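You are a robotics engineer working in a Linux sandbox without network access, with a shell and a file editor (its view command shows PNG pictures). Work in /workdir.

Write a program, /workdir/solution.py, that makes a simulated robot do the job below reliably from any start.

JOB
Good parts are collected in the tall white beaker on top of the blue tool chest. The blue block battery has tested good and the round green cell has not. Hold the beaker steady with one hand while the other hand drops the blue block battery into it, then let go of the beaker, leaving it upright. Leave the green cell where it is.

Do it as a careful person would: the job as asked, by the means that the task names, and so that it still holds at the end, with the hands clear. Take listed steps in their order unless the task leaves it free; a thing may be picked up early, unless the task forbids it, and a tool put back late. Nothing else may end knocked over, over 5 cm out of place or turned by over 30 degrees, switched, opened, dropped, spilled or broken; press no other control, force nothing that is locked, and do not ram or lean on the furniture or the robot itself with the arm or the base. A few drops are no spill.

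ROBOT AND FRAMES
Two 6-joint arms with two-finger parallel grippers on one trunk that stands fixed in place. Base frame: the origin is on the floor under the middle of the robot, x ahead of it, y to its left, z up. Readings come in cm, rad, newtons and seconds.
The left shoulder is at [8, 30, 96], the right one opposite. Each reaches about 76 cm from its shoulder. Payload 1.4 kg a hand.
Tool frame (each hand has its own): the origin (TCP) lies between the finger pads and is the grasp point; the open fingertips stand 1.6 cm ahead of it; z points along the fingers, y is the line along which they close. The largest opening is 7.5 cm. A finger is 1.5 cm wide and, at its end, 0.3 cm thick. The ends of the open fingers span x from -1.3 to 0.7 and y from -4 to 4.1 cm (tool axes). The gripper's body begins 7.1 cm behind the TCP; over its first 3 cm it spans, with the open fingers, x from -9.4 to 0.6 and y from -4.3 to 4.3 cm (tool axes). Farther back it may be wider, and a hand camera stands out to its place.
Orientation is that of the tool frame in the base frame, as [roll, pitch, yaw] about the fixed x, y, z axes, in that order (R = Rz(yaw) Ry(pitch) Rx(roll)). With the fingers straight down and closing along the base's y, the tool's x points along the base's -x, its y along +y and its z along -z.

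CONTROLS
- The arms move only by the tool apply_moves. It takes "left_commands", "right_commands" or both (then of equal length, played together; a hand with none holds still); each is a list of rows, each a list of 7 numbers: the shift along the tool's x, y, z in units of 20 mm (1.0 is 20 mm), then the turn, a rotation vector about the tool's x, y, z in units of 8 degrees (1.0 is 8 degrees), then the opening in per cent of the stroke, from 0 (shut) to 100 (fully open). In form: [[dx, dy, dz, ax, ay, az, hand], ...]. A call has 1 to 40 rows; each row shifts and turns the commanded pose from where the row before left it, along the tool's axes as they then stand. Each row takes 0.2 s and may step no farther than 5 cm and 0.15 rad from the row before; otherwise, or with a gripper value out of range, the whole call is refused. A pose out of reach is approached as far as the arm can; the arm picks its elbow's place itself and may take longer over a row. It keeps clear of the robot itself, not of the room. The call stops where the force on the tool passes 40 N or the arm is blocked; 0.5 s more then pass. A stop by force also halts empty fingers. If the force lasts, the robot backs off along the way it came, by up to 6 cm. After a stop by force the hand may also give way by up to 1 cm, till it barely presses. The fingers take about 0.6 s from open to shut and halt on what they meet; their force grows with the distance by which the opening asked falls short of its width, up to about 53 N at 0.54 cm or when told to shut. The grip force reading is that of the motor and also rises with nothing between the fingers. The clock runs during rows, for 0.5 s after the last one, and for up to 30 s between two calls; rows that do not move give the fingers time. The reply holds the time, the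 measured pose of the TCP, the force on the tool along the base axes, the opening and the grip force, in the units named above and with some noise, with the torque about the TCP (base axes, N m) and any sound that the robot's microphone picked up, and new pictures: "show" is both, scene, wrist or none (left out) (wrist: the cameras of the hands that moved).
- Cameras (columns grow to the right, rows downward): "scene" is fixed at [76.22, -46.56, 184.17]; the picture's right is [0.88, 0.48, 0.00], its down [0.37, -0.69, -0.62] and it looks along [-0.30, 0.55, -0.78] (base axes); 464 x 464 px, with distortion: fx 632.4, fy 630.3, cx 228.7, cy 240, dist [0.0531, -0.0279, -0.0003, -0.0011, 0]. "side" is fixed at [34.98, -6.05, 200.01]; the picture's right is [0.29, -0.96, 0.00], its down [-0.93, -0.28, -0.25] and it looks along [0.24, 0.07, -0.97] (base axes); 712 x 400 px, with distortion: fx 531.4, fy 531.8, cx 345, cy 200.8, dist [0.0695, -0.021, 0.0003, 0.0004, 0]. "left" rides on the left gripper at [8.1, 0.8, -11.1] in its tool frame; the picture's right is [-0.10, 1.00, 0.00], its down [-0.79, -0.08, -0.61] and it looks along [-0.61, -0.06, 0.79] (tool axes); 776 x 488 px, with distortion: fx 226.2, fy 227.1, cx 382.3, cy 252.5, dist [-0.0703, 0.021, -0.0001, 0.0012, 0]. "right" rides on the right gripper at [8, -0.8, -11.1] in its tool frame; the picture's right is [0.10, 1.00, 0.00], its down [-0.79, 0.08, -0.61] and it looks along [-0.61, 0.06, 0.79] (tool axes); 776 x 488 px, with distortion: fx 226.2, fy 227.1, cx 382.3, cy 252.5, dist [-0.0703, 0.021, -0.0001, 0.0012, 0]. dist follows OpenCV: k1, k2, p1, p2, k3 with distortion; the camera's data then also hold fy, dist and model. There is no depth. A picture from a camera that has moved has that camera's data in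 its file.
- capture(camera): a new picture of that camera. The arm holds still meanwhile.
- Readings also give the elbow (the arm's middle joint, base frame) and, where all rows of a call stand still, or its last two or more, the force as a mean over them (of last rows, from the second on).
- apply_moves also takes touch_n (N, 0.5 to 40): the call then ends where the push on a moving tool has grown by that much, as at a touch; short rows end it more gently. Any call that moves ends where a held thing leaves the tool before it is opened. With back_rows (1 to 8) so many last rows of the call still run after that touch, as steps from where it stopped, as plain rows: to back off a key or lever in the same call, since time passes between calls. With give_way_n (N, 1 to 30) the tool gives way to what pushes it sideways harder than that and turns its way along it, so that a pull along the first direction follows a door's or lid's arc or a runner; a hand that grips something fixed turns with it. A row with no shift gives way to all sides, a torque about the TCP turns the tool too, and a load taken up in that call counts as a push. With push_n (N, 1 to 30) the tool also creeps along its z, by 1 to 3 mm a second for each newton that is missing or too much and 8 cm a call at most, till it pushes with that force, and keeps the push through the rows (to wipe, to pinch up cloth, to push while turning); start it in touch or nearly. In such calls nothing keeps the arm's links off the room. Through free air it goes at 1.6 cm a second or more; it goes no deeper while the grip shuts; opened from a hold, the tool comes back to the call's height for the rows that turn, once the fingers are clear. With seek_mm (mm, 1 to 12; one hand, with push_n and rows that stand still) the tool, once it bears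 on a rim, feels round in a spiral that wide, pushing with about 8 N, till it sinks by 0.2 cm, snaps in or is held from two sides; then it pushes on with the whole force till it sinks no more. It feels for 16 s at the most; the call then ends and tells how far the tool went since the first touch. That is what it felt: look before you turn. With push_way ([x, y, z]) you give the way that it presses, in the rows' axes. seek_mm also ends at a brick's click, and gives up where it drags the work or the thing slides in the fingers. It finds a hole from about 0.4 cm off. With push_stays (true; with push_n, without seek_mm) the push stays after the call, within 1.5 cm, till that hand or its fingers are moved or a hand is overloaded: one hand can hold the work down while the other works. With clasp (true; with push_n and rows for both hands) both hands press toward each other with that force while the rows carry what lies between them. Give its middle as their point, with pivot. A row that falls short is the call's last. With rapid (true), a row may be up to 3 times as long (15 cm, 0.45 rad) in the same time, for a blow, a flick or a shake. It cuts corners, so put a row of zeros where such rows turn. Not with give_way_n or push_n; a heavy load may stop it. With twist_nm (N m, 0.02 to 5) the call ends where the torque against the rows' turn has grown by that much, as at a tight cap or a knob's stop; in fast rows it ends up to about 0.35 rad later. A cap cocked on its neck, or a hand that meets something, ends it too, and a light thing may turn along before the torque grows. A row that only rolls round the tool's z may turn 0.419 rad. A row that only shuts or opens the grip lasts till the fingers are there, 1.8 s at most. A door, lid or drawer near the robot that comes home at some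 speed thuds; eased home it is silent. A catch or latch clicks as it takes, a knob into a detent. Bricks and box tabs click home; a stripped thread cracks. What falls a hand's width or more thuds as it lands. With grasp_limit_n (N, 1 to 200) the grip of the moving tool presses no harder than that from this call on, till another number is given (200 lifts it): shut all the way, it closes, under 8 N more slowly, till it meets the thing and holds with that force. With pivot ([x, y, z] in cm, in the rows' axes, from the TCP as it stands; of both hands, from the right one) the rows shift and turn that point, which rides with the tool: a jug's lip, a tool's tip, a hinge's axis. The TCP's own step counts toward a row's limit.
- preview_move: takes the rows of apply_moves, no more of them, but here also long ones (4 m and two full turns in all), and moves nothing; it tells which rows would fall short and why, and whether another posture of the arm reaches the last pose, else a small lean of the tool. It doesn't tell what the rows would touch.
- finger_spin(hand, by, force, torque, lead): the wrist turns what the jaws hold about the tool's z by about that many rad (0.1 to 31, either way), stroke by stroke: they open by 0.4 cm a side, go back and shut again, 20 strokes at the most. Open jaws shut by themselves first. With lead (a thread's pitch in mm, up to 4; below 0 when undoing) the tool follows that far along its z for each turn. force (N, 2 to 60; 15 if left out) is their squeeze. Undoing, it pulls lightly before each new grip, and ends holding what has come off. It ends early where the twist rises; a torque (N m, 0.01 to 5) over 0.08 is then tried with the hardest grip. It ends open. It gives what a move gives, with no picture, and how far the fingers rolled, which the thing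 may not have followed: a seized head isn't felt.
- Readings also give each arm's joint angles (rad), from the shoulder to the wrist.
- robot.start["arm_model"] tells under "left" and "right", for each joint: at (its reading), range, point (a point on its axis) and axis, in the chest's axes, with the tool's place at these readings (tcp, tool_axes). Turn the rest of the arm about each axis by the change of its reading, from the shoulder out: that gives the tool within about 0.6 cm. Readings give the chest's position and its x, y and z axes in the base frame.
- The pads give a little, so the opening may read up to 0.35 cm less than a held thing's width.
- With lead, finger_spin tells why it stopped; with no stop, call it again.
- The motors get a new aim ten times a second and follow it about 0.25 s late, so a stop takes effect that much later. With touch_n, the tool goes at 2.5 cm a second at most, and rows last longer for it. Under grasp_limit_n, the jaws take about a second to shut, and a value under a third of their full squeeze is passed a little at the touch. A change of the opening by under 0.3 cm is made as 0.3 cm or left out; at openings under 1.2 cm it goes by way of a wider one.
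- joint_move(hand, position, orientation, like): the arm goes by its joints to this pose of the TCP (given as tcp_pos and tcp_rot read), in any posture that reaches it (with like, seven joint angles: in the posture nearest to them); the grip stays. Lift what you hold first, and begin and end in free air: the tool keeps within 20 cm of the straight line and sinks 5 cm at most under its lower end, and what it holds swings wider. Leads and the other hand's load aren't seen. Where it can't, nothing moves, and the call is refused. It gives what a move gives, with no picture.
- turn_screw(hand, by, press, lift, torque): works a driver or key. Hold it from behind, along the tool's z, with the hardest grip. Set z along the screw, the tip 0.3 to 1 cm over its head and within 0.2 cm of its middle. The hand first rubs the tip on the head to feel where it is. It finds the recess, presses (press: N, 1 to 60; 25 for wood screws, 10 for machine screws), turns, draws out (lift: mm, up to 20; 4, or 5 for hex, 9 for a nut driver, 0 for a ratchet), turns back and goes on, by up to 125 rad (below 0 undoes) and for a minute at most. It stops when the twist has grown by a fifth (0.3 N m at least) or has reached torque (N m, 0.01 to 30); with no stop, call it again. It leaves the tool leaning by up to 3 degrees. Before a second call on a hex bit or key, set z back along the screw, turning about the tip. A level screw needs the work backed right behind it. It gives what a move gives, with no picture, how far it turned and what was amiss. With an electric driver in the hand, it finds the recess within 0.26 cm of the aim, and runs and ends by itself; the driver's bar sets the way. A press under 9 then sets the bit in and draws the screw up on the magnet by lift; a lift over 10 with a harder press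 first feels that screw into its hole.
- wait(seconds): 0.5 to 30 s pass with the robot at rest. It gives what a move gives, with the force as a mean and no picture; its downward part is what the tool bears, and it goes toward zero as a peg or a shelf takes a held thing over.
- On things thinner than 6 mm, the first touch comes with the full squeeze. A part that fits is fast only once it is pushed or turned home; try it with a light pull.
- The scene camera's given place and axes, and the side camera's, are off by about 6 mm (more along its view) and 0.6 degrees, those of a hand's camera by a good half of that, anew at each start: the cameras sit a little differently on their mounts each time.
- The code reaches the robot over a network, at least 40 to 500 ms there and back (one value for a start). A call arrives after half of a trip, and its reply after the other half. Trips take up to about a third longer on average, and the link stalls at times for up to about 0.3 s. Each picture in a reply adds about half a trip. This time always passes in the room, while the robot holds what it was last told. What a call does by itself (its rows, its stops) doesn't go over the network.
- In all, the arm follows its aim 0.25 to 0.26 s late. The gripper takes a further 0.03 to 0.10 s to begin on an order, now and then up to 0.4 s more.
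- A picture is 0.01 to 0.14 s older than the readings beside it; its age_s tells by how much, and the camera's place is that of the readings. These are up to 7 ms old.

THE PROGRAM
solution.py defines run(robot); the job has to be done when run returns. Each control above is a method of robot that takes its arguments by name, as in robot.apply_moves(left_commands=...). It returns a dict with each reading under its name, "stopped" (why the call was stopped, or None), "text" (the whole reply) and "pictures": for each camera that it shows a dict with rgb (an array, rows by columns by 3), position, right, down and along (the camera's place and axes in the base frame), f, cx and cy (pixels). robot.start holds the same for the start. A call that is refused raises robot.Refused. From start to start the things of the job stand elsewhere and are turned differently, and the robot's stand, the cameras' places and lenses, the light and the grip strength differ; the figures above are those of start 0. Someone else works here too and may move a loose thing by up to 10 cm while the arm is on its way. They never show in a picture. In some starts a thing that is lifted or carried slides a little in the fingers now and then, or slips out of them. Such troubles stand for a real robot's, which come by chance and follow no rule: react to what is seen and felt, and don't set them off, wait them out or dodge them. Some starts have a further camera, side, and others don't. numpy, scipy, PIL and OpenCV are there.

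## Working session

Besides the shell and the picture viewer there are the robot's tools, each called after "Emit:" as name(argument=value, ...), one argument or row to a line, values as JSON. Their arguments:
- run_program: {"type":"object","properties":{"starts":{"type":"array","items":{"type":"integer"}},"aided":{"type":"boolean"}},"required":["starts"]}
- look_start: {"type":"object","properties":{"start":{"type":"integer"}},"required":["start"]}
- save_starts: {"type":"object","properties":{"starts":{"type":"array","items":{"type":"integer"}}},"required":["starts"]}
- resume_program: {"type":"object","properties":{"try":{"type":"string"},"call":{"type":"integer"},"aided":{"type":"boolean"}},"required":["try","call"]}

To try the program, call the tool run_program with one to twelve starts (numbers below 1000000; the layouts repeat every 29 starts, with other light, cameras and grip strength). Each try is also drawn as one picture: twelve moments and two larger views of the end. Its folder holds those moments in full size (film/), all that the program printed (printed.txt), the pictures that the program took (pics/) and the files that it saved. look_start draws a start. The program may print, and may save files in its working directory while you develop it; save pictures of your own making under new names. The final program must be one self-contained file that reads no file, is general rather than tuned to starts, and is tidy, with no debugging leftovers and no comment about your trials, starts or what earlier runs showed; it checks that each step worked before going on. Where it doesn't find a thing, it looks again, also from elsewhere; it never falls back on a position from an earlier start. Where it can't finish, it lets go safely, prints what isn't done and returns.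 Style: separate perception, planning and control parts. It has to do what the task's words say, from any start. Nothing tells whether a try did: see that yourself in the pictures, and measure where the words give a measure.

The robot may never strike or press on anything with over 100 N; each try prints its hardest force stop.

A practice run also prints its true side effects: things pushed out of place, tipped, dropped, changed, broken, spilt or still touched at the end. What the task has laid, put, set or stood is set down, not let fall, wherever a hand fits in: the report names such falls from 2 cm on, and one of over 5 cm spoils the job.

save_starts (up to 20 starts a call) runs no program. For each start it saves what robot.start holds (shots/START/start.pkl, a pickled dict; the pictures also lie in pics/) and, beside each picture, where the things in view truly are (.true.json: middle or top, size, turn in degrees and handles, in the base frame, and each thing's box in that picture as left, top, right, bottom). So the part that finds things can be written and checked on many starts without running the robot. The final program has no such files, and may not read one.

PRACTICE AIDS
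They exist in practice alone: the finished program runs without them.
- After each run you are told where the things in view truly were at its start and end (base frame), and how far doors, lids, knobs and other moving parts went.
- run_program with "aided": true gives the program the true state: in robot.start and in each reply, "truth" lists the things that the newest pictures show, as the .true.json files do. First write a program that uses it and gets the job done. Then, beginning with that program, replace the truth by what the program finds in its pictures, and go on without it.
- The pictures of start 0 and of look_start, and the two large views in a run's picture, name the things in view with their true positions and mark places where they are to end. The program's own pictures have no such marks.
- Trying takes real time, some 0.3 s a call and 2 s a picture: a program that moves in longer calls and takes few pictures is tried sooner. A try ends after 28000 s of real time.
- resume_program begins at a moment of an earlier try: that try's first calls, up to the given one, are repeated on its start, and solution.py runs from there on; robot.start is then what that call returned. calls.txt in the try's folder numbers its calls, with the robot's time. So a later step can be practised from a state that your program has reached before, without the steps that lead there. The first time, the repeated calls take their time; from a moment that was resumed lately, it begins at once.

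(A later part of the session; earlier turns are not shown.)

```bash
cd /workdir; cat > dump.py <<'E'
import pickle, json, numpy as np, glob, os
for i in sorted(int(os.path.basename(p)) for p in glob.glob('shots/*')):
    s=pickle.load(open(f'shots/{i}/start.pkl','rb'))
    th={}
    for f in glob.glob(f'shots/{i}/pics/*.true.json'):
        for t in json.load(open(f))['things']: th[t['name']]=t
    sc=[t['name'][:5] for t in json.load(open(f'shots/{i}/pics/000_scene.true.json'))['things'] if 'drawer' not in t['name']]
    print(i, list(s['pictures']), s['left_tcp_pos'], s['right_tcp_pos'], s['chest position'], s['pictures']['scene']['position'], s['pictures']['scene']['rgb'].shape, sc)
    for n,t in th.items():
        if 'drawer' in n:
            if 'top' in n: print('    ',n,t['centre'],t['handles'],t['axis'])
        else: print('    ',n,t['centre'],t['size'],t['yaw'],t['tilt'],t['foot_top_z'])
E
python3 dump.py
```

```text
0 ['scene', 'right', 'left', 'side'] [39.86, 29.96, 88.6] [39.72, -30.29, 88.47] [-0.02, -0.0, 96.0] [ 76.22 -46.56 184.17] (464, 464, 3) ['block', 'water', 'recha']
     block battery [65.2, -7.9, 98.4] [2.6, 1.8, 4.8] -64.0 0 [96.0, 100.8]
     water beaker [61.7, 3.1, 102.5] [9.6, 9.4, 13.0] 5.0 0 [96.0, 109.0]
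     rechargeable cell [60.0, 14.9, 96.7] [5.0, 1.4, 1.4] -90.0 0 [96.0, 97.4]
     top tool chest drawer [66.1, 5.0, 87.2] [[49.8, 5.0, 91.2]] [-1.0, 0.0, 0.0]
1 ['scene', 'right', 'left', 'side'] [39.68, 30.27, 88.52] [39.7, -29.91, 88.39] [0.01, -0.0, 96.02] [ 86.46  41.36 182.08] (464, 464, 3) ['block', 'water', 'recha']
     block battery [58.2, -14.2, 98.4] [2.6, 1.8, 4.8] 57.0 0 [96.0, 100.8]
     water beaker [61.3, -2.1, 102.5] [9.6, 9.4, 13.0] -54.0 0 [96.0, 109.0]
     rechargeable cell [60.0, 10.5, 96.7] [5.0, 1.4, 1.4] -90.0 0 [96.0, 97.4]
     top tool chest drawer [66.1, 10.0, 87.2] [[49.8, 10.0, 91.2]] [-1.0, 0.0, 0.0]
2 ['scene', 'right', 'left', 'side'] [39.82, 30.18, 88.74] [39.66, -30.18, 88.44] [0.01, -0.0, 96.01] [ 18.13 -37.82 185.52] (464, 464, 3) ['block', 'water', 'recha']
     block battery [61.7, -14.3, 98.4] [2.6, 1.8, 4.8] -154.0 0 [96.0, 100.8]
     water beaker [61.6, -0.6, 102.5] [9.6, 9.4, 13.0] 70.0 0 [96.0, 109.0]
     rechargeable cell [60.0, 11.0, 96.7] [5.0, 1.4, 1.4] -90.0 0 [96.0, 97.4]
     top tool chest drawer [66.1, 10.0, 87.2] [[49.8, 10.0, 91.2]] [-1.0, 0.0, 0.0]
3 ['scene', 'right', 'left', 'side'] [39.78, 30.09, 88.58] [39.88, -29.9, 88.44] [-0.0, -0.02, 95.99] [  8.48 -35.85 181.73] (464, 464, 3) ['block', 'water', 'recha']
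     block battery [57.6, -24.1, 98.4] [2.6, 1.8, 4.8] 104.0 0 [96.0, 100.8]
     water beaker [58.4, -15.4, 102.5] [9.6, 9.4, 13.0] -172.0 0 [96.0, 109.0]
     rechargeable cell [60.0, 5.5, 96.7] [5.0, 1.4, 1.4] -90.0 0 [96.0, 97.4]
     top tool chest drawer [66.1, 5.0, 87.2] [[49.8, 5.0, 91.2]] [-1.0, 0.0, 0.0]
4 ['scene', 'right', 'left', 'side'] [39.81, 30.1, 88.47] [39.65, -30.22, 88.46] [-0.01, -0.02, 96.0] [ 2.0000e-02 -3.7750e+01  1.7391e+02] (464, 464, 3) ['block', 'water', 'recha']
     block battery [65.0, -13.1, 98.4] [2.6, 1.8, 4.8] 29.0 0 [96.0, 100.8]
     water beaker [60.4, -4.7, 102.5] [9.6, 9.4, 13.0] -82.0 0 [96.0, 109.0]
     rechargeable cell [60.0, 10.3, 96.7] [5.0, 1.4, 1.4] -90.0 0 [96.0, 97.4]
     top tool chest drawer [66.1, 10.0, 87.2] [[49.8, 10.0, 91.2]] [-1.0, 0.0, 0.0]
5 ['scene', 'right', 'left', 'side'] [39.95, 30.31, 88.59] [39.76, -30.1, 88.45] [0.01, 0.01, 95.99] [ 13.35 -44.5  179.08] (464, 464, 3) ['block', 'water', 'recha']
     block battery [61.9, -26.4, 98.4] [2.6, 1.8, 4.8] 24.0 0 [96.0, 100.8]
     water beaker [59.5, -15.8, 102.5] [9.6, 9.4, 13.0] 7.0 0 [96.0, 109.0]
     rechargeable cell [60.0, 12.6, 96.7] [5.0, 1.4, 1.4] -90.0 0 [96.0, 97.4]
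     top tool chest drawer [66.1, 5.0, 87.2] [[49.8, 5.0, 91.2]] [-1.0, 0.0, 0.0]
6 ['scene', 'right', 'left', 'side'] [39.57, 29.91, 88.64] [39.71, -29.75, 88.43] [0.0, -0.0, 96.01] [ 80.11  70.3  158.9 ] (464, 464, 3) ['block', 'water', 'recha']
     block battery [68.5, -27.0, 98.4] [2.6, 1.8, 4.8] -171.0 0 [96.0, 100.8]
     water beaker [61.4, -8.6, 102.5] [9.6, 9.4, 13.0] -2.0 0 [96.0, 109.0]
     rechargeable cell [60.0, 13.6, 96.7] [5.0, 1.4, 1.4] -90.0 0 [96.0, 97.4]
     top tool chest drawer [66.1, 5.0, 87.2] [[49.8, 5.0, 91.2]] [-1.0, 0.0, 0.0]
7 ['scene', 'right', 'left', 'side'] [30.84, 29.91, 88.54] [39.69, -30.15, 88.44] [0.01, -0.01, 96.01] [ 70.77  70.91 156.72] (464, 464, 3) ['block', 'water', 'recha', 'conso', 'disc ']
     block battery [58.8, -8.7, 98.4] [2.6, 1.8, 4.8] -153.0 0 [96.0, 100.8]
     water beaker [52.0, 2.0, 102.5] [9.6, 9.4, 13.0] 5.0 0 [96.0, 109.0]
     rechargeable cell [50.0, 21.8, 96.7] [5.0, 1.4, 1.4] -90.0 0 [96.0, 97.4]
     top tool chest drawer [56.1, 15.0, 87.2] [[39.8, 15.0, 91.2]] [-1.0, 0.0, 0.0]
     console top shell [73.0, 24.8, 97.9] [25.8, 26.2, 3.8] -87.0 0 [96.0, 99.8]
     disc drive [75.9, -8.0, 98.0] [14.6, 17.2, 4.1] -95.0 0 [96.0, 100.1]
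8 ['scene', 'right', 'left', 'side'] [30.68, 30.18, 88.43] [30.69, -30.25, 88.42] [-0.0, 0.0, 95.99] [  3.51  91.48 185.17] (464, 464, 3) ['block', 'water', 'recha']
     block battery [69.0, -14.2, 98.4] [2.6, 1.8, 4.8] 113.0 0 [96.0, 100.8]
     water beaker [54.4, -3.2, 102.5] [9.6, 9.4, 13.0] 46.0 0 [96.0, 109.0]
     rechargeable cell [55.0, 16.1, 96.7] [5.0, 1.4, 1.4] -90.0 0 [96.0, 97.4]
     top tool chest drawer [61.1, 10.0, 87.2] [[44.8, 10.0, 91.2]] [-1.0, 0.0, 0.0]
9 ['scene', 'right', 'left', 'side'] [39.64, 29.96, 88.55] [39.65, -30.07, 88.4] [0.0, -0.01, 95.99] [ 89.24 -46.93 179.25] (464, 464, 3) ['block', 'water', 'recha']
     block battery [61.4, -27.2, 98.4] [2.6, 1.8, 4.8] 4.0 0 [96.0, 100.9]
     water beaker [64.4, -11.4, 102.5] [9.6, 9.4, 13.0] 6.0 0 [96.0, 109.0]
     rechargeable cell [65.0, 9.5, 96.7] [5.0, 1.4, 1.4] -90.0 0 [96.0, 97.4]
     top tool chest drawer [71.1, 5.0, 87.2] [[54.8, 5.0, 91.2]] [-1.0, 0.0, 0.0]
10 ['scene', 'right', 'left', 'side'] [40.05, 30.02, 89.34] [39.88, -30.02, 88.47] [-0.01, -0.01, 96.01] [ 18.64 -35.5  186.44] (464, 464, 3) ['block', 'water', 'recha']
     block battery [59.0, -17.0, 98.4] [2.6, 1.8, 4.8] -94.0 0 [96.0, 100.8]
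     water beaker [68.2, -15.6, 102.5] [9.6, 9.4, 13.0] 108.0 0 [96.0, 109.0]
     rechargeable cell [60.0, 6.0, 96.7] [5.0, 1.4, 1.4] -90.0 0 [96.0, 97.4]
     top tool chest drawer [66.1, 5.0, 87.2] [[49.8, 5.0, 91.2]] [-1.0, 0.0, 0.0]
11 ['scene', 'right', 'left', 'side'] [39.69, 29.96, 88.49] [39.5, -29.9, 88.42] [-0.0, 0.01, 96.01] [  7.52  49.05 172.3 ] (464, 464, 3) ['block', 'water', 'recha']
     block battery [55.7, -13.4, 98.4] [2.6, 1.8, 4.8] 174.0 0 [96.0, 100.8]
     water beaker [58.9, -2.8, 102.5] [9.6, 9.4, 13.0] 47.0 0 [96.0, 109.0]
     rechargeable cell [60.0, 8.8, 96.7] [5.0, 1.4, 1.4] -90.0 0 [96.0, 97.4]
     top tool chest drawer [66.1, 5.0, 87.2] [[49.8, 5.0, 91.2]] [-1.0, 0.0, 0.0]
12 ['scene', 'right', 'left', 'side'] [30.79, 29.94, 88.62] [39.93, -29.96, 88.47] [-0.01, -0.01, 95.98] [ 23.92  47.07 185.18] (464, 464, 3) ['block', 'water', 'recha', 'conso', 'disc ']
     block battery [57.1, -10.6, 98.4] [2.6, 1.8, 4.8] 28.0 0 [96.0, 100.8]
     water beaker [49.7, 9.1, 102.5] [9.6, 9.4, 13.0] -77.0 0 [96.0, 109.0]
     rechargeable cell [50.0, 26.1, 96.7] [5.0, 1.4, 1.4] -90.0 0 [96.0, 97.4]
     top tool chest drawer [56.1, 15.0, 87.2] [[39.8, 15.0, 91.2]] [-1.0, 0.0, 0.0]
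     console top shell [73.0, 29.1, 97.9] [25.8, 26.2, 3.8] -87.0 0 [96.0, 99.8]
     disc drive [75.9, -8.0, 98.0] [14.6, 17.2, 4.1] -95.0 0 [96.0, 100.1]
13 ['scene', 'right', 'left', 'side'] [39.37, 30.13, 88.96] [39.69, -30.12, 88.48] [-0.01, 0.0, 96.01] [ 11.39 -41.52 179.33] (464, 464, 3) ['block', 'water', 'recha']
     block battery [62.9, -10.9, 98.4] [2.6, 1.8, 4.8] 150.0 0 [96.0, 100.8]
     water beaker [63.0, -2.9, 102.5] [9.6, 9.4, 13.0] -90.0 0 [96.0, 109.0]
     rechargeable cell [60.0, 12.1, 96.7] [5.0, 1.4, 1.4] -90.0 0 [96.0, 97.4]
     top tool chest drawer [66.1, 5.0, 87.2] [[49.8, 5.0, 91.2]] [-1.0, 0.0, 0.0]
14 ['scene', 'right', 'left', 'side'] [39.73, 30.02, 88.54] [39.68, -29.98, 88.45] [0.0, 0.01, 95.99] [ 82.64  48.74 182.7 ] (464, 464, 3) ['block', 'water', 'recha']
     block battery [60.4, -7.3, 98.4] [2.6, 1.8, 4.8] -22.0 0 [96.0, 100.8]
     water beaker [69.4, 5.0, 102.5] [9.6, 9.4, 13.0] 13.0 0 [96.0, 109.0]
     rechargeable cell [62.3, 25.0, 96.7] [5.0, 1.4, 1.4] -90.0 0 [96.0, 97.4]
     top tool chest drawer [71.1, 10.0, 87.2] [[54.8, 10.0, 91.2]] [-1.0, 0.0, 0.0]
15 ['scene', 'right', 'left', 'side'] [23.81, 46.16, 103.44] [30.57, -29.97, 88.42] [-0.01, -0.0, 96.0] [  5.54  64.06 193.85] (464, 464, 3) ['block', 'water', 'recha', 'conso']
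     block battery [47.3, 25.5, 98.4] [2.6, 1.8, 4.8] -114.0 0 [96.0, 100.8]
     water beaker [52.9, 37.6, 102.5] [9.6, 9.4, 13.0] 146.0 0 [96.0, 109.0]
     rechargeable cell [29.3, 48.5, 96.7] [5.0, 1.4, 1.4] -45.0 0 [96.0, 97.4]
     top tool chest drawer [39.7, 46.8, 87.2] [[28.1, 35.2, 91.2]] [-0.71, -0.71, 0.0]
     console top shell [43.4, 66.9, 97.9] [25.8, 26.2, 3.8] -42.0 0 [96.0, 99.8]
16 ['scene', 'right', 'left', 'side'] [23.89, 46.22, 103.43] [38.95, -22.38, 88.58] [0.01, -0.0, 96.01] [ 20.95  93.18 169.39] (464, 464, 3) ['block', 'water', 'recha', 'conso', 'disc ']
     block battery [63.1, 33.9, 98.4] [2.6, 1.8, 4.8] 42.0 0 [96.0, 100.8]
     water beaker [47.9, 29.6, 102.5] [9.6, 9.4, 13.0] 155.0 0 [96.0, 109.0]
     rechargeable cell [32.9, 44.9, 96.7] [5.0, 1.4, 1.4] -45.0 0 [96.0, 97.4]
     top tool chest drawer [36.1, 50.3, 87.2] [[24.6, 38.7, 91.2]] [-0.71, -0.71, 0.0]
     console top shell [47.0, 63.3, 97.9] [25.8, 26.2, 3.8] -42.0 0 [96.0, 99.8]
     disc drive [66.4, 48.0, 98.0] [14.6, 17.2, 4.1] -50.0 0 [96.0, 100.1]
17 ['scene', 'right', 'left', 'side'] [30.6, 30.22, 88.52] [30.68, -30.25, 88.44] [-0.01, -0.01, 96.01] [-10.72 -36.68 171.19] (464, 464, 3) ['block', 'water', 'recha']
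     block battery [60.0, -25.3, 98.4] [2.6, 1.8, 4.8] 84.0 0 [96.0, 100.8]
     water beaker [55.8, -13.3, 102.5] [9.6, 9.4, 13.0] 11.0 0 [96.0, 109.0]
     rechargeable cell [50.0, 7.0, 96.7] [5.0, 1.4, 1.4] -90.0 0 [96.0, 97.4]
     top tool chest drawer [56.1, 5.0, 87.2] [[39.8, 5.0, 91.2]] [-1.0, 0.0, 0.0]
18 ['scene', 'right', 'left', 'side'] [30.67, 29.85, 88.5] [30.65, -30.05, 88.42] [0.0, -0.01, 96.0] [ 14.69 -43.87 184.3 ] (464, 464, 3) ['block', 'water', 'recha']
     block battery [56.9, -17.1, 98.4] [2.6, 1.8, 4.8] -110.0 0 [96.0, 100.8]
     water beaker [55.1, -8.5, 102.5] [9.6, 9.4, 13.0] 3.0 0 [96.0, 109.0]
     rechargeable cell [55.0, 7.4, 96.7] [5.0, 1.4, 1.4] -90.0 0 [96.0, 97.4]
     top tool chest drawer [61.1, 5.0, 87.2] [[44.8, 5.0, 91.2]] [-1.0, 0.0, 0.0]
19 ['scene', 'right', 'left', 'side'] [30.9, 30.26, 88.51] [39.78, -29.99, 88.42] [0.02, -0.0, 96.0] [ 77.68  51.56 179.33] (464, 464, 3) ['block', 'water', 'recha']
     block battery [56.1, -3.4, 98.4] [2.6, 1.8, 4.8] 76.0 0 [96.0, 100.8]
     water beaker [56.6, 7.3, 102.5] [9.6, 9.4, 13.0] -112.0 0 [96.0, 109.0]
     rechargeable cell [55.0, 21.7, 96.7] [5.0, 1.4, 1.4] -90.0 0 [96.0, 97.4]
     top tool chest drawer [61.1, 20.0, 87.2] [[44.8, 20.0, 91.2]] [-1.0, 0.0, 0.0]
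20 ['scene', 'right', 'left', 'side'] [39.82, 30.23, 88.68] [39.76, -29.97, 88.54] [0.01, 0.01, 96.01] [ 10.45  72.75 203.73] (464, 464, 3) ['block', 'water', 'recha']
     block battery [56.3, -21.7, 98.4] [2.6, 1.8, 4.8] 31.0 0 [96.0, 100.8]
     water beaker [60.8, -8.4, 102.5] [9.6, 9.4, 13.0] 83.0 0 [96.0, 109.0]
     rechargeable cell [60.0, 11.0, 96.7] [5.0, 1.4, 1.4] -90.0 0 [96.0, 97.4]
     top tool chest drawer [66.1, 5.0, 87.2] [[49.8, 5.0, 91.2]] [-1.0, 0.0, 0.0]
21 ['scene', 'right', 'left', 'side'] [30.83, 30.31, 88.55] [30.67, -29.83, 88.45] [-0.0, 0.0, 96.0] [  3.05  61.97 159.93] (464, 464, 3) ['block', 'water', 'recha']
     block battery [53.8, -9.0, 98.4] [2.6, 1.8, 4.8] -86.0 0 [96.0, 100.8]
     water beaker [56.8, 2.4, 102.5] [9.6, 9.4, 13.0] 94.0 0 [96.0, 109.0]
     rechargeable cell [55.0, 15.9, 96.7] [5.0, 1.4, 1.4] -90.0 0 [96.0, 97.4]
     top tool chest drawer [61.1, 5.0, 87.2] [[44.8, 5.0, 91.2]] [-1.0, 0.0, 0.0]
22 ['scene', 'right', 'left', 'side'] [30.2, 29.82, 89.01] [39.74, -30.0, 88.46] [0.0, -0.01, 96.0] [  5.02  59.42 163.81] (464, 464, 3) ['block', 'water', 'recha']
     block battery [61.9, -5.6, 98.4] [2.6, 1.8, 4.8] 39.0 0 [96.0, 100.8]
     water beaker [58.7, 10.5, 102.5] [9.6, 9.4, 13.0] 55.0 0 [96.0, 109.0]
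     rechargeable cell [55.0, 30.2, 96.7] [5.0, 1.4, 1.4] -90.0 0 [96.0, 97.4]
     top tool chest drawer [61.1, 20.0, 87.2] [[44.8, 20.0, 91.2]] [-1.0, 0.0, 0.0]
23 ['scene', 'right', 'left', 'side'] [30.65, 30.19, 88.42] [30.3, -30.03, 88.45] [0.0, 0.01, 96.0] [-13.84 -38.69 167.39] (464, 464, 3) ['block', 'water', 'recha']
     block battery [51.1, -22.8, 98.4] [2.6, 1.8, 4.8] 149.0 0 [96.0, 100.8]
     water beaker [55.1, -9.4, 102.5] [9.6, 9.4, 13.0] 120.0 0 [96.0, 109.0]
     rechargeable cell [55.0, 5.7, 96.7] [5.0, 1.4, 1.4] -90.0 0 [96.0, 97.4]
     top tool chest drawer [61.1, 5.0, 87.2] [[44.8, 5.0, 91.2]] [-1.0, 0.0, 0.0]
24 ['scene', 'right', 'left', 'side'] [30.64, 29.84, 88.49] [39.82, -29.73, 88.42] [0.01, -0.0, 96.0] [ 13.38  64.54 164.52] (464, 464, 3) ['block', 'water', 'recha', 'disc ', 'conso']
     block battery [57.0, -15.6, 98.4] [2.6, 1.8, 4.8] 68.0 0 [96.0, 100.8]
     water beaker [50.0, 6.0, 102.5] [9.6, 9.4, 13.0] -76.0 0 [96.0, 109.0]
     rechargeable cell [50.0, 23.0, 96.7] [5.0, 1.4, 1.4] -90.0 0 [96.0, 97.4]
     top tool chest drawer [56.1, 15.0, 87.2] [[39.8, 15.0, 91.2]] [-1.0, 0.0, 0.0]
     disc drive [75.9, -8.0, 98.0] [14.6, 17.2, 4.1] -95.0 0 [96.0, 100.1]
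     console top shell [73.0, 26.0, 97.9] [25.8, 26.2, 3.8] -87.0 0 [96.0, 99.8]
25 ['scene', 'right', 'left', 'side'] [39.86, 30.27, 88.57] [39.89, -30.06, 88.44] [-0.02, -0.01, 95.98] [  1.99  98.37 233.51] (464, 464, 3) ['block', 'water', 'recha']
     block battery [58.7, -13.8, 98.4] [2.6, 1.8, 4.8] -90.0 0 [96.0, 100.8]
     water beaker [60.2, -3.8, 102.5] [9.6, 9.4, 13.0] 168.0 0 [96.0, 109.0]
     rechargeable cell [60.0, 14.3, 96.7] [5.0, 1.4, 1.4] -90.0 0 [96.0, 97.4]
     top tool chest drawer [66.1, 5.0, 87.2] [[49.8, 5.0, 91.2]] [-1.0, 0.0, 0.0]
26 ['scene', 'right', 'left', 'side'] [39.79, 29.8, 88.54] [39.68, -30.3, 88.48] [0.01, -0.0, 95.99] [ 92.23  44.99 182.65] (464, 464, 3) ['block', 'water', 'recha']
     block battery [62.1, -25.1, 98.4] [2.6, 1.8, 4.8] -176.0 0 [96.0, 100.8]
     water beaker [71.0, -7.4, 102.5] [9.6, 9.4, 13.0] 73.0 0 [96.0, 109.0]
     rechargeable cell [65.0, 12.6, 96.7] [5.0, 1.4, 1.4] -90.0 0 [96.0, 97.4]
     top tool chest drawer [71.1, 5.0, 87.2] [[54.8, 5.0, 91.2]] [-1.0, 0.0, 0.0]
27 ['scene', 'right', 'left', 'side'] [23.85, 46.2, 103.43] [30.89, -29.95, 88.53] [-0.0, 0.01, 96.01] [-10.57  83.66 217.22] (464, 464, 3) ['block', 'water', 'recha', 'conso']
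     block battery [55.5, 19.0, 98.4] [2.6, 1.8, 4.8] -46.0 0 [96.0, 100.8]
     water beaker [50.5, 36.6, 102.5] [9.6, 9.4, 13.0] 133.0 0 [96.0, 109.0]
     rechargeable cell [33.3, 44.5, 96.7] [5.0, 1.4, 1.4] -45.0 0 [96.0, 97.4]
     top tool chest drawer [39.7, 46.8, 87.2] [[28.1, 35.2, 91.2]] [-0.71, -0.71, 0.0]
     console top shell [47.4, 62.9, 97.9] [25.8, 26.2, 3.8] -42.0 0 [96.0, 99.8]
28 ['scene', 'right', 'left', 'side'] [39.76, 30.1, 88.54] [39.74, -30.02, 88.43] [0.02, -0.0, 96.02] [ 72.91  56.31 180.9 ] (464, 464, 3) ['block', 'water', 'recha']
     block battery [62.0, -16.2, 98.4] [2.6, 1.8, 4.8] -170.0 0 [96.0, 100.8]
     water beaker [69.5, -1.6, 102.5] [9.6, 9.4, 13.0] -21.0 0 [96.0, 109.0]
     rechargeable cell [61.5, 25.0, 96.7] [5.0, 1.4, 1.4] -90.0 0 [96.0, 97.4]
     top tool chest drawer [71.1, 10.0, 87.2] [[54.8, 10.0, 91.2]] [-1.0, 0.0, 0.0]
29 ['scene', 'right', 'left', 'side'] [39.91, 30.03, 88.59] [39.74, -30.28, 88.47] [-0.01, 0.0, 95.99] [-17.51  70.1  186.33] (464, 464, 3) ['block', 'water', 'recha']
     block battery [65.2, -7.9, 98.4] [2.6, 1.8, 4.8] -64.0 0 [96.0, 100.8]
     water beaker [61.7, 3.1, 102.5] [9.6, 9.4, 13.0] 5.0 0 [96.0, 109.0]
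     rechargeable cell [60.0, 14.9, 96.7] [5.0, 1.4, 1.4] -90.0 0 [96.0, 97.4]
     top tool chest drawer [66.1, 5.0, 87.2] [[49.8, 5.0, 91.2]] [-1.0, 0.0, 0.0]
30 ['scene', 'right', 'left', 'side'] [39.63, 30.09, 88.51] [39.7, -29.93, 88.41] [0.0, 0.02, 96.01] [ 10.74  92.74 182.47] (464, 464, 3) ['block', 'water', 'recha']
     block battery [58.2, -14.2, 98.4] [2.6, 1.8, 4.8] 57.0 0 [96.0, 100.8]
     water beaker [61.3, -2.1, 102.5] [9.6, 9.4, 13.0] -54.0 0 [96.0, 109.0]
     rechargeable cell [60.0, 10.5, 96.7] [5.0, 1.4, 1.4] -90.0 0 [96.0, 97.4]
     top tool chest drawer [66.1, 10.0, 87.2] [[49.8, 10.0, 91.2]] [-1.0, 0.0, 0.0]
31 ['scene', 'right', 'left', 'side'] [39.83, 30.18, 88.75] [39.69, -30.17, 88.44] [0.0, -0.01, 95.99] [ 81.92  47.5  181.55] (464, 464, 3) ['block', 'water', 'recha']
     block battery [61.7, -14.3, 98.4] [2.6, 1.8, 4.8] -154.0 0 [96.0, 100.8]
     water beaker [61.6, -0.6, 102.5] [9.6, 9.4, 13.0] 70.0 0 [96.0, 109.0]
     rechargeable cell [60.0, 11.0, 96.7] [5.0, 1.4, 1.4] -90.0 0 [96.0, 97.4]
     top tool chest drawer [66.1, 10.0, 87.2] [[49.8, 10.0, 91.2]] [-1.0, 0.0, 0.0]
32 ['scene', 'right', 'left', 'side'] [39.77, 30.1, 88.58] [39.85, -29.9, 88.45] [0.02, 0.01, 95.99] [ 11.   -38.93 181.48] (464, 464, 3) ['block', 'water', 'recha']
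     block battery [57.6, -24.1, 98.4] [2.6, 1.8, 4.8] 104.0 0 [96.0, 100.8]
     water beaker [58.4, -15.4, 102.5] [9.6, 9.4, 13.0] -172.0 0 [96.0, 109.0]
     rechargeable cell [60.0, 5.5, 96.7] [5.0, 1.4, 1.4] -90.0 0 [96.0, 97.4]
     top tool chest drawer [66.1, 5.0, 87.2] [[49.8, 5.0, 91.2]] [-1.0, 0.0, 0.0]
33 ['scene', 'right', 'left', 'side'] [39.84, 30.09, 88.54] [39.63, -30.02, 88.43] [-0.01, 0.01, 96.01] [ 70.06  55.52 178.53] (464, 464, 3) ['block', 'water', 'recha']
     block battery [65.0, -13.1, 98.4] [2.6, 1.8, 4.8] 29.0 0 [96.0, 100.8]
     water beaker [60.4, -4.7, 102.5] [9.6, 9.4, 13.0] -82.0 0 [96.0, 109.0]
     rechargeable cell [60.0, 10.3, 96.7] [5.0, 1.4, 1.4] -90.0 0 [96.0, 97.4]
     top tool chest drawer [66.1, 10.0, 87.2] [[49.8, 10.0, 91.2]] [-1.0, 0.0, 0.0]
34 ['scene', 'right', 'left', 'side'] [39.93, 30.27, 88.67] [39.82, -29.92, 88.55] [-0.0, -0.01, 95.99] [  5.91 -26.2  184.13] (464, 464, 3) ['block', 'water', 'recha']
     block battery [61.9, -26.4, 98.4] [2.6, 1.8, 4.8] 24.0 0 [96.0, 100.8]
     water beaker [59.5, -15.8, 102.5] [9.6, 9.4, 13.0] 7.0 0 [96.0, 109.0]
     rechargeable cell [60.0, 12.6, 96.7] [5.0, 1.4, 1.4] -90.0 0 [96.0, 97.4]
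     top tool chest drawer [66.1, 5.0, 87.2] [[49.8, 5.0, 91.2]] [-1.0, 0.0, 0.0]
35 ['scene', 'right', 'left', 'side'] [39.58, 29.92, 88.64] [39.7, -29.72, 88.41] [0.01, 0.0, 96.0] [ 78.8   43.62 186.03] (464, 464, 3) ['block', 'water', 'recha']
     block battery [68.5, -27.0, 98.4] [2.6, 1.8, 4.8] -171.0 0 [96.0, 100.8]
     water beaker [61.4, -8.6, 102.5] [9.6, 9.4, 13.0] -2.0 0 [96.0, 109.0]
     rechargeable cell [60.0, 13.6, 96.7] [5.0, 1.4, 1.4] -90.0 0 [96.0, 97.4]
     top tool chest drawer [66.1, 5.0, 87.2] [[49.8, 5.0, 91.2]] [-1.0, 0.0, 0.0]
36 ['scene', 'right', 'left', 'side'] [30.8, 30.11, 88.51] [39.68, -30.14, 88.41] [0.01, 0.01, 96.01] [ 59.63  63.9  171.59] (464, 464, 3) ['block', 'water', 'recha', 'conso', 'disc ']
     block battery [58.8, -8.7, 98.4] [2.6, 1.8, 4.8] -153.0 0 [96.0, 100.8]
     water beaker [52.0, 2.0, 102.5] [9.6, 9.4, 13.0] 5.0 0 [96.0, 109.0]
     rechargeable cell [50.0, 21.8, 96.7] [5.0, 1.4, 1.4] -90.0 0 [96.0, 97.4]
     top tool chest drawer [56.1, 15.0, 87.2] [[39.8, 15.0, 91.2]] [-1.0, 0.0, 0.0]
     console top shell [73.0, 24.8, 97.9] [25.8, 26.2, 3.8] -87.0 0 [96.0, 99.8]
     disc drive [75.9, -8.0, 98.0] [14.6, 17.2, 4.1] -95.0 0 [96.0, 100.1]
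37 ['scene', 'right', 'left', 'side'] [30.7, 29.98, 88.48] [30.69, -30.24, 88.45] [-0.0, -0.0, 95.99] [  5.29  75.54 202.83] (464, 464, 3) ['block', 'water', 'recha']
     block battery [69.0, -14.2, 98.4] [2.6, 1.8, 4.8] 113.0 0 [96.0, 100.8]
     water beaker [54.4, -3.2, 102.5] [9.6, 9.4, 13.0] 46.0 0 [96.0, 109.0]
     rechargeable cell [55.0, 16.1, 96.7] [5.0, 1.4, 1.4] -90.0 0 [96.0, 97.4]
     top tool chest drawer [61.1, 10.0, 87.2] [[44.8, 10.0, 91.2]] [-1.0, 0.0, 0.0]
38 ['scene', 'right', 'left', 'side'] [39.65, 29.94, 88.54] [39.67, -30.07, 88.42] [-0.0, 0.0, 96.0] [ 17.6   60.76 165.93] (464, 464, 3) ['block', 'water', 'recha']
     block battery [61.4, -27.2, 98.4] [2.6, 1.8, 4.8] 4.0 0 [96.0, 100.9]
     water beaker [64.4, -11.4, 102.5] [9.6, 9.4, 13.0] 6.0 0 [96.0, 109.0]
     rechargeable cell [65.0, 9.5, 96.7] [5.0, 1.4, 1.4] -90.0 0 [96.0, 97.4]
     top tool chest drawer [71.1, 5.0, 87.2] [[54.8, 5.0, 91.2]] [-1.0, 0.0, 0.0]
39 ['scene', 'right', 'left', 'side'] [40.01, 30.2, 89.65] [39.94, -30.0, 88.56] [0.0, -0.0, 96.0] [  5.94 -44.93 172.06] (464, 464, 3) ['block', 'water', 'recha']
     block battery [59.0, -17.0, 98.4] [2.6, 1.8, 4.8] -94.0 0 [96.0, 100.8]
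     water beaker [68.2, -15.6, 102.5] [9.6, 9.4, 13.0] 108.0 0 [96.0, 109.0]
     rechargeable cell [60.0, 6.0, 96.7] [5.0, 1.4, 1.4] -90.0 0 [96.0, 97.4]
     top tool chest drawer [66.1, 5.0, 87.2] [[49.8, 5.0, 91.2]] [-1.0, 0.0, 0.0]
```

```bash
cd /workdir; mkdir -p v; cat > mont.py <<'E'
import pickle, sys, numpy as np, cv2
def mont(ims,cols,w,h):
    rows=(len(ims)+cols-1)//cols
    out=np.zeros((rows*h,cols*w,3),np.uint8)
    for k,(n,im) in enumerate(ims):
        s=min(w/im.shape[1],h/im.shape[0])
        im=cv2.resize(im,None,fx=s,fy=s,interpolation=cv2.INTER_AREA if s<1 else cv2.INTER_CUBIC)[:h,:w].copy()
        cv2.putText(im,str(n),(4,16),cv2.FONT_HERSHEY_SIMPLEX,0.55,(255,255,0),2)
        out[k//cols*h:k//cols*h+im.shape[0],k%cols*w:k%cols*w+im.shape[1]]=im
    return out
if __name__=='__main__':
    S={i:pickle.load(open(f'shots/{i}/start.pkl','rb')) for i in range(40)}
    for a in range(0,40,20):
        cv2.imwrite(f'v/scene{a}.png',mont([(i,S[i]['pictures']['scene']['rgb']) for i in range(a,a+20)],5,400,400)[...,::-1])
        cv2.imwrite(f'v/side{a}.png',mont([(i,S[i]['pictures']['side']['rgb']) for i in range(a,a+20)],4,500,290)[...,::-1])
    for i in S:
        p=S[i]['pictures']; print(i,p['side']['position'],p['side']['along'],p['side']['rgb'].shape,p['side']['f'],p['scene']['f'],p['left']['f'],p['left']['rgb'].shape,S[i]['left_tcp_rot'],S[i]['right_tcp_rot'])
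E
python3 mont.py
```

```text
0 [ 34.98  -6.05 200.01] [ 0.2415  0.073  -0.9677] (400, 712, 3) 531.4 632.4 226.2 (488, 776, 3) [3.135, 0.009, 3.131] [-3.134, 0.002, 3.142]
1 [ 25.71   3.04 197.78] [ 0.3204 -0.0511 -0.9459] (400, 712, 3) 531.4 632.4 226.2 (488, 776, 3) [3.136, 0.002, -3.14] [3.134, 0.0, -3.137]
2 [ 82.14 -29.92 229.43] [-0.2807  0.2144 -0.9355] (400, 712, 3) 531.4 632.4 226.2 (488, 776, 3) [3.138, 0.014, 3.138] [-3.136, -0.002, -3.136]
3 [ 78.61   2.93 195.53] [-0.3827 -0.2218 -0.8969] (400, 712, 3) 531.4 625.4 226.2 (488, 776, 3) [3.136, 0.004, 3.136] [3.137, 0.005, -3.137]
4 [ 55.71  -4.56 201.43] [-0.0852 -0.0369 -0.9957] (400, 712, 3) 531.4 632.4 226.2 (488, 776, 3) [3.134, 0.005, 3.134] [-3.136, -0.003, -3.142]
5 [ 23.97  11.49 196.57] [ 0.3034 -0.1816 -0.9354] (400, 712, 3) 457.7 604.1 226.2 (488, 776, 3) [3.133, 0.012, 3.14] [3.134, 0.003, 3.14]
6 [ 21.4   -5.81 195.72] [ 0.3822  0.0305 -0.9236] (400, 712, 3) 531.4 632.4 226.2 (488, 776, 3) [-3.134, -0.003, 3.137] [3.134, 0.0, -3.133]
7 [ 28.24  -1.94 200.47] [ 0.1781  0.0786 -0.9809] (400, 712, 3) 531.4 632.4 226.2 (488, 776, 3) [-3.136, 0.012, 3.135] [-3.135, -0.002, -3.138]
8 [ 20.62 -13.88 198.33] [ 0.2509  0.1376 -0.9582] (400, 712, 3) 531.4 618.4 226.2 (488, 776, 3) [3.138, 0.007, -3.14] [-3.135, 0.005, -3.141]
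9 [ 26.99   0.71 198.08] [ 0.329  -0.0514 -0.9429] (400, 712, 3) 531.4 596.2 226.2 (488, 776, 3) [3.137, 0.0, 3.133] [3.134, -0.002, -3.142]
10 [ 75.46 -30.1  231.84] [-0.1761  0.1308 -0.9756] (400, 712, 3) 531.4 625.1 226.2 (488, 776, 3) [3.135, 0.011, 3.133] [3.135, 0.007, -3.14]
11 [ 39.64 -11.68 199.59] [ 0.0872  0.0963 -0.9915] (400, 712, 3) 531.4 446.5 226.2 (488, 776, 3) [3.135, 0.0, 3.13] [3.134, -0.009, -3.138]
12 [ 32.54 -19.21 198.64] [ 0.0876  0.2114 -0.9735] (400, 712, 3) 512.8 518.0 226.2 (488, 776, 3) [-3.136, 0.012, 3.137] [-3.135, 0.011, -3.131]
13 [ 56.87  -8.85 201.62] [-0.0857  0.0643 -0.9942] (400, 712, 3) 531.4 632.4 226.2 (488, 776, 3) [3.134, -0.016, 3.137] [-3.133, -0.001, -3.136]
14 [ 52.16  -6.76 202.53] [ 0.0366  0.088  -0.9954] (400, 712, 3) 531.4 632.4 226.2 (488, 776, 3) [3.135, 0.0, 3.134] [-3.134, 0.0, -3.133]
15 [ 10.91 -10.28 205.84] [ 0.2604  0.2758 -0.9253] (400, 712, 3) 365.5 618.4 226.2 (488, 776, 3) [3.14, 0.007, -3.136] [-3.138, 0.0, -3.133]
16 [ 23.66 -10.42 203.09] [ 0.1234  0.283  -0.9512] (400, 712, 3) 411.6 632.4 226.2 (488, 776, 3) [3.14, 0.01, 3.134] [-3.136, 0.012, 3.141]
17 [ 36.72  -2.55 202.41] [ 0.1291 -0.1608 -0.9785] (400, 712, 3) 531.4 541.2 226.2 (488, 776, 3) [3.136, 0.002, 3.142] [-3.135, 0.005, -3.141]
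18 [  0.65  -0.88 229.02] [ 0.3731  0.0071 -0.9278] (400, 712, 3) 531.4 522.1 226.2 (488, 776, 3) [-3.137, 0.005, 3.131] [3.136, 0.004, -3.142]
19 [ 19.64  -3.44 198.64] [ 0.3486  0.0714 -0.9345] (400, 712, 3) 531.4 632.4 226.2 (488, 776, 3) [3.133, 0.014, -3.141] [3.135, 0.002, -3.14]
20 [ 53.27  -5.82 200.75] [-0.0867 -0.0708 -0.9937] (400, 712, 3) 531.4 621.5 226.2 (488, 776, 3) [3.138, 0.005, -3.141] [-3.135, 0.003, -3.131]
21 [ -3.76   5.18 227.07] [ 0.4037 -0.0541 -0.9133] (400, 712, 3) 531.4 423.4 226.2 (488, 776, 3) [3.136, 0.012, -3.14] [3.135, 0.007, -3.134]
22 [ 47.47 -22.52 200.28] [ 0.0027  0.3299 -0.944 ] (400, 712, 3) 531.4 441.1 226.2 (488, 776, 3) [-3.133, -0.016, 3.135] [-3.135, 0.003, -3.133]
23 [  2.77 -10.81 229.61] [ 0.3216  0.0859 -0.943 ] (400, 712, 3) 531.4 598.2 226.2 (488, 776, 3) [3.136, 0.005, 3.14] [3.136, -0.01, -3.14]
24 [ 19.94   8.98 197.93] [ 0.2579 -0.1272 -0.9578] (400, 712, 3) 525.6 450.4 226.2 (488, 776, 3) [-3.138, 0.003, 3.133] [3.135, 0.005, -3.131]
25 [ 25.68  -5.34 197.68] [ 0.2813  0.0891 -0.9555] (400, 712, 3) 531.4 632.4 226.2 (488, 776, 3) [3.134, 0.007, 3.138] [3.135, 0.007, 3.14]
26 [ 26.77  12.69 197.23] [ 0.258  -0.2248 -0.9396] (400, 712, 3) 406.3 632.4 226.2 (488, 776, 3) [-3.135, 0.007, 3.135] [-3.134, 0.0, 3.14]
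27 [1.868e+01 1.000e-01 2.091e+02] [ 0.1863  0.1803 -0.9658] (400, 712, 3) 407.1 632.4 226.2 (488, 776, 3) [3.138, 0.007, -3.138] [-3.14, 0.014, -3.135]
28 [ 68.98  -6.27 202.18] [-0.1619 -0.0108 -0.9868] (400, 712, 3) 531.4 632.4 226.2 (488, 776, 3) [-3.135, 0.004, -3.142] [3.133, 0.002, -3.142]
29 [ 34.12 -16.98 198.37] [ 0.225   0.251  -0.9415] (400, 712, 3) 531.4 632.4 226.2 (488, 776, 3) [3.135, 0.009, 3.133] [-3.135, 0.002, 3.141]
30 [ 30.57 -21.76 196.16] [ 0.2257  0.2646 -0.9376] (400, 712, 3) 531.4 623.3 226.2 (488, 776, 3) [-3.137, -0.002, -3.14] [3.135, 0.0, -3.136]
31 [ 18.87  -8.67 194.91] [ 0.3664  0.1314 -0.9211] (400, 712, 3) 531.4 632.4 226.2 (488, 776, 3) [3.138, 0.014, 3.138] [-3.136, -0.002, -3.136]
32 [ 28.2    4.64 234.07] [ 0.1814 -0.0607 -0.9815] (400, 712, 3) 531.4 632.4 226.2 (488, 776, 3) [3.137, 0.004, 3.137] [3.136, 0.005, -3.137]
33 [ 23.83  10.01 196.53] [ 0.2911 -0.1544 -0.9442] (400, 712, 3) 518.4 632.4 226.2 (488, 776, 3) [3.135, 0.005, 3.135] [3.137, -0.003, -3.14]
34 [ 29.33   8.2  234.28] [ 0.1673 -0.1063 -0.9802] (400, 712, 3) 531.4 555.8 226.2 (488, 776, 3) [3.136, 0.012, -3.142] [-3.136, 0.007, -3.131]
35 [ 45.56  -7.93 201.37] [ 0.0979 -0.0729 -0.9925] (400, 712, 3) 531.4 632.4 226.2 (488, 776, 3) [-3.135, -0.003, 3.136] [3.135, 0.0, -3.133]
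36 [ 16.63   5.85 233.77] [ 0.2177 -0.0615 -0.9741] (400, 712, 3) 531.4 632.4 226.2 (488, 776, 3) [3.135, 0.013, 3.136] [-3.134, -0.002, -3.138]
37 [ 39.57  10.54 203.1 ] [ 0.1065 -0.2307 -0.9672] (400, 712, 3) 531.4 632.4 226.2 (488, 776, 3) [3.138, 0.007, 3.133] [-3.135, 0.005, -3.141]
38 [ 79.58 -39.98 227.54] [-0.242   0.2333 -0.9418] (400, 712, 3) 531.4 404.9 226.2 (488, 776, 3) [3.137, 0.0, 3.133] [3.135, -0.002, -3.141]
39 [ 72.91 -24.55 196.89] [-0.2355  0.1508 -0.9601] (400, 712, 3) 531.4 608.1 226.2 (488, 776, 3) [3.136, 0.01, 3.14] [-3.135, 0.011, -3.131]
```

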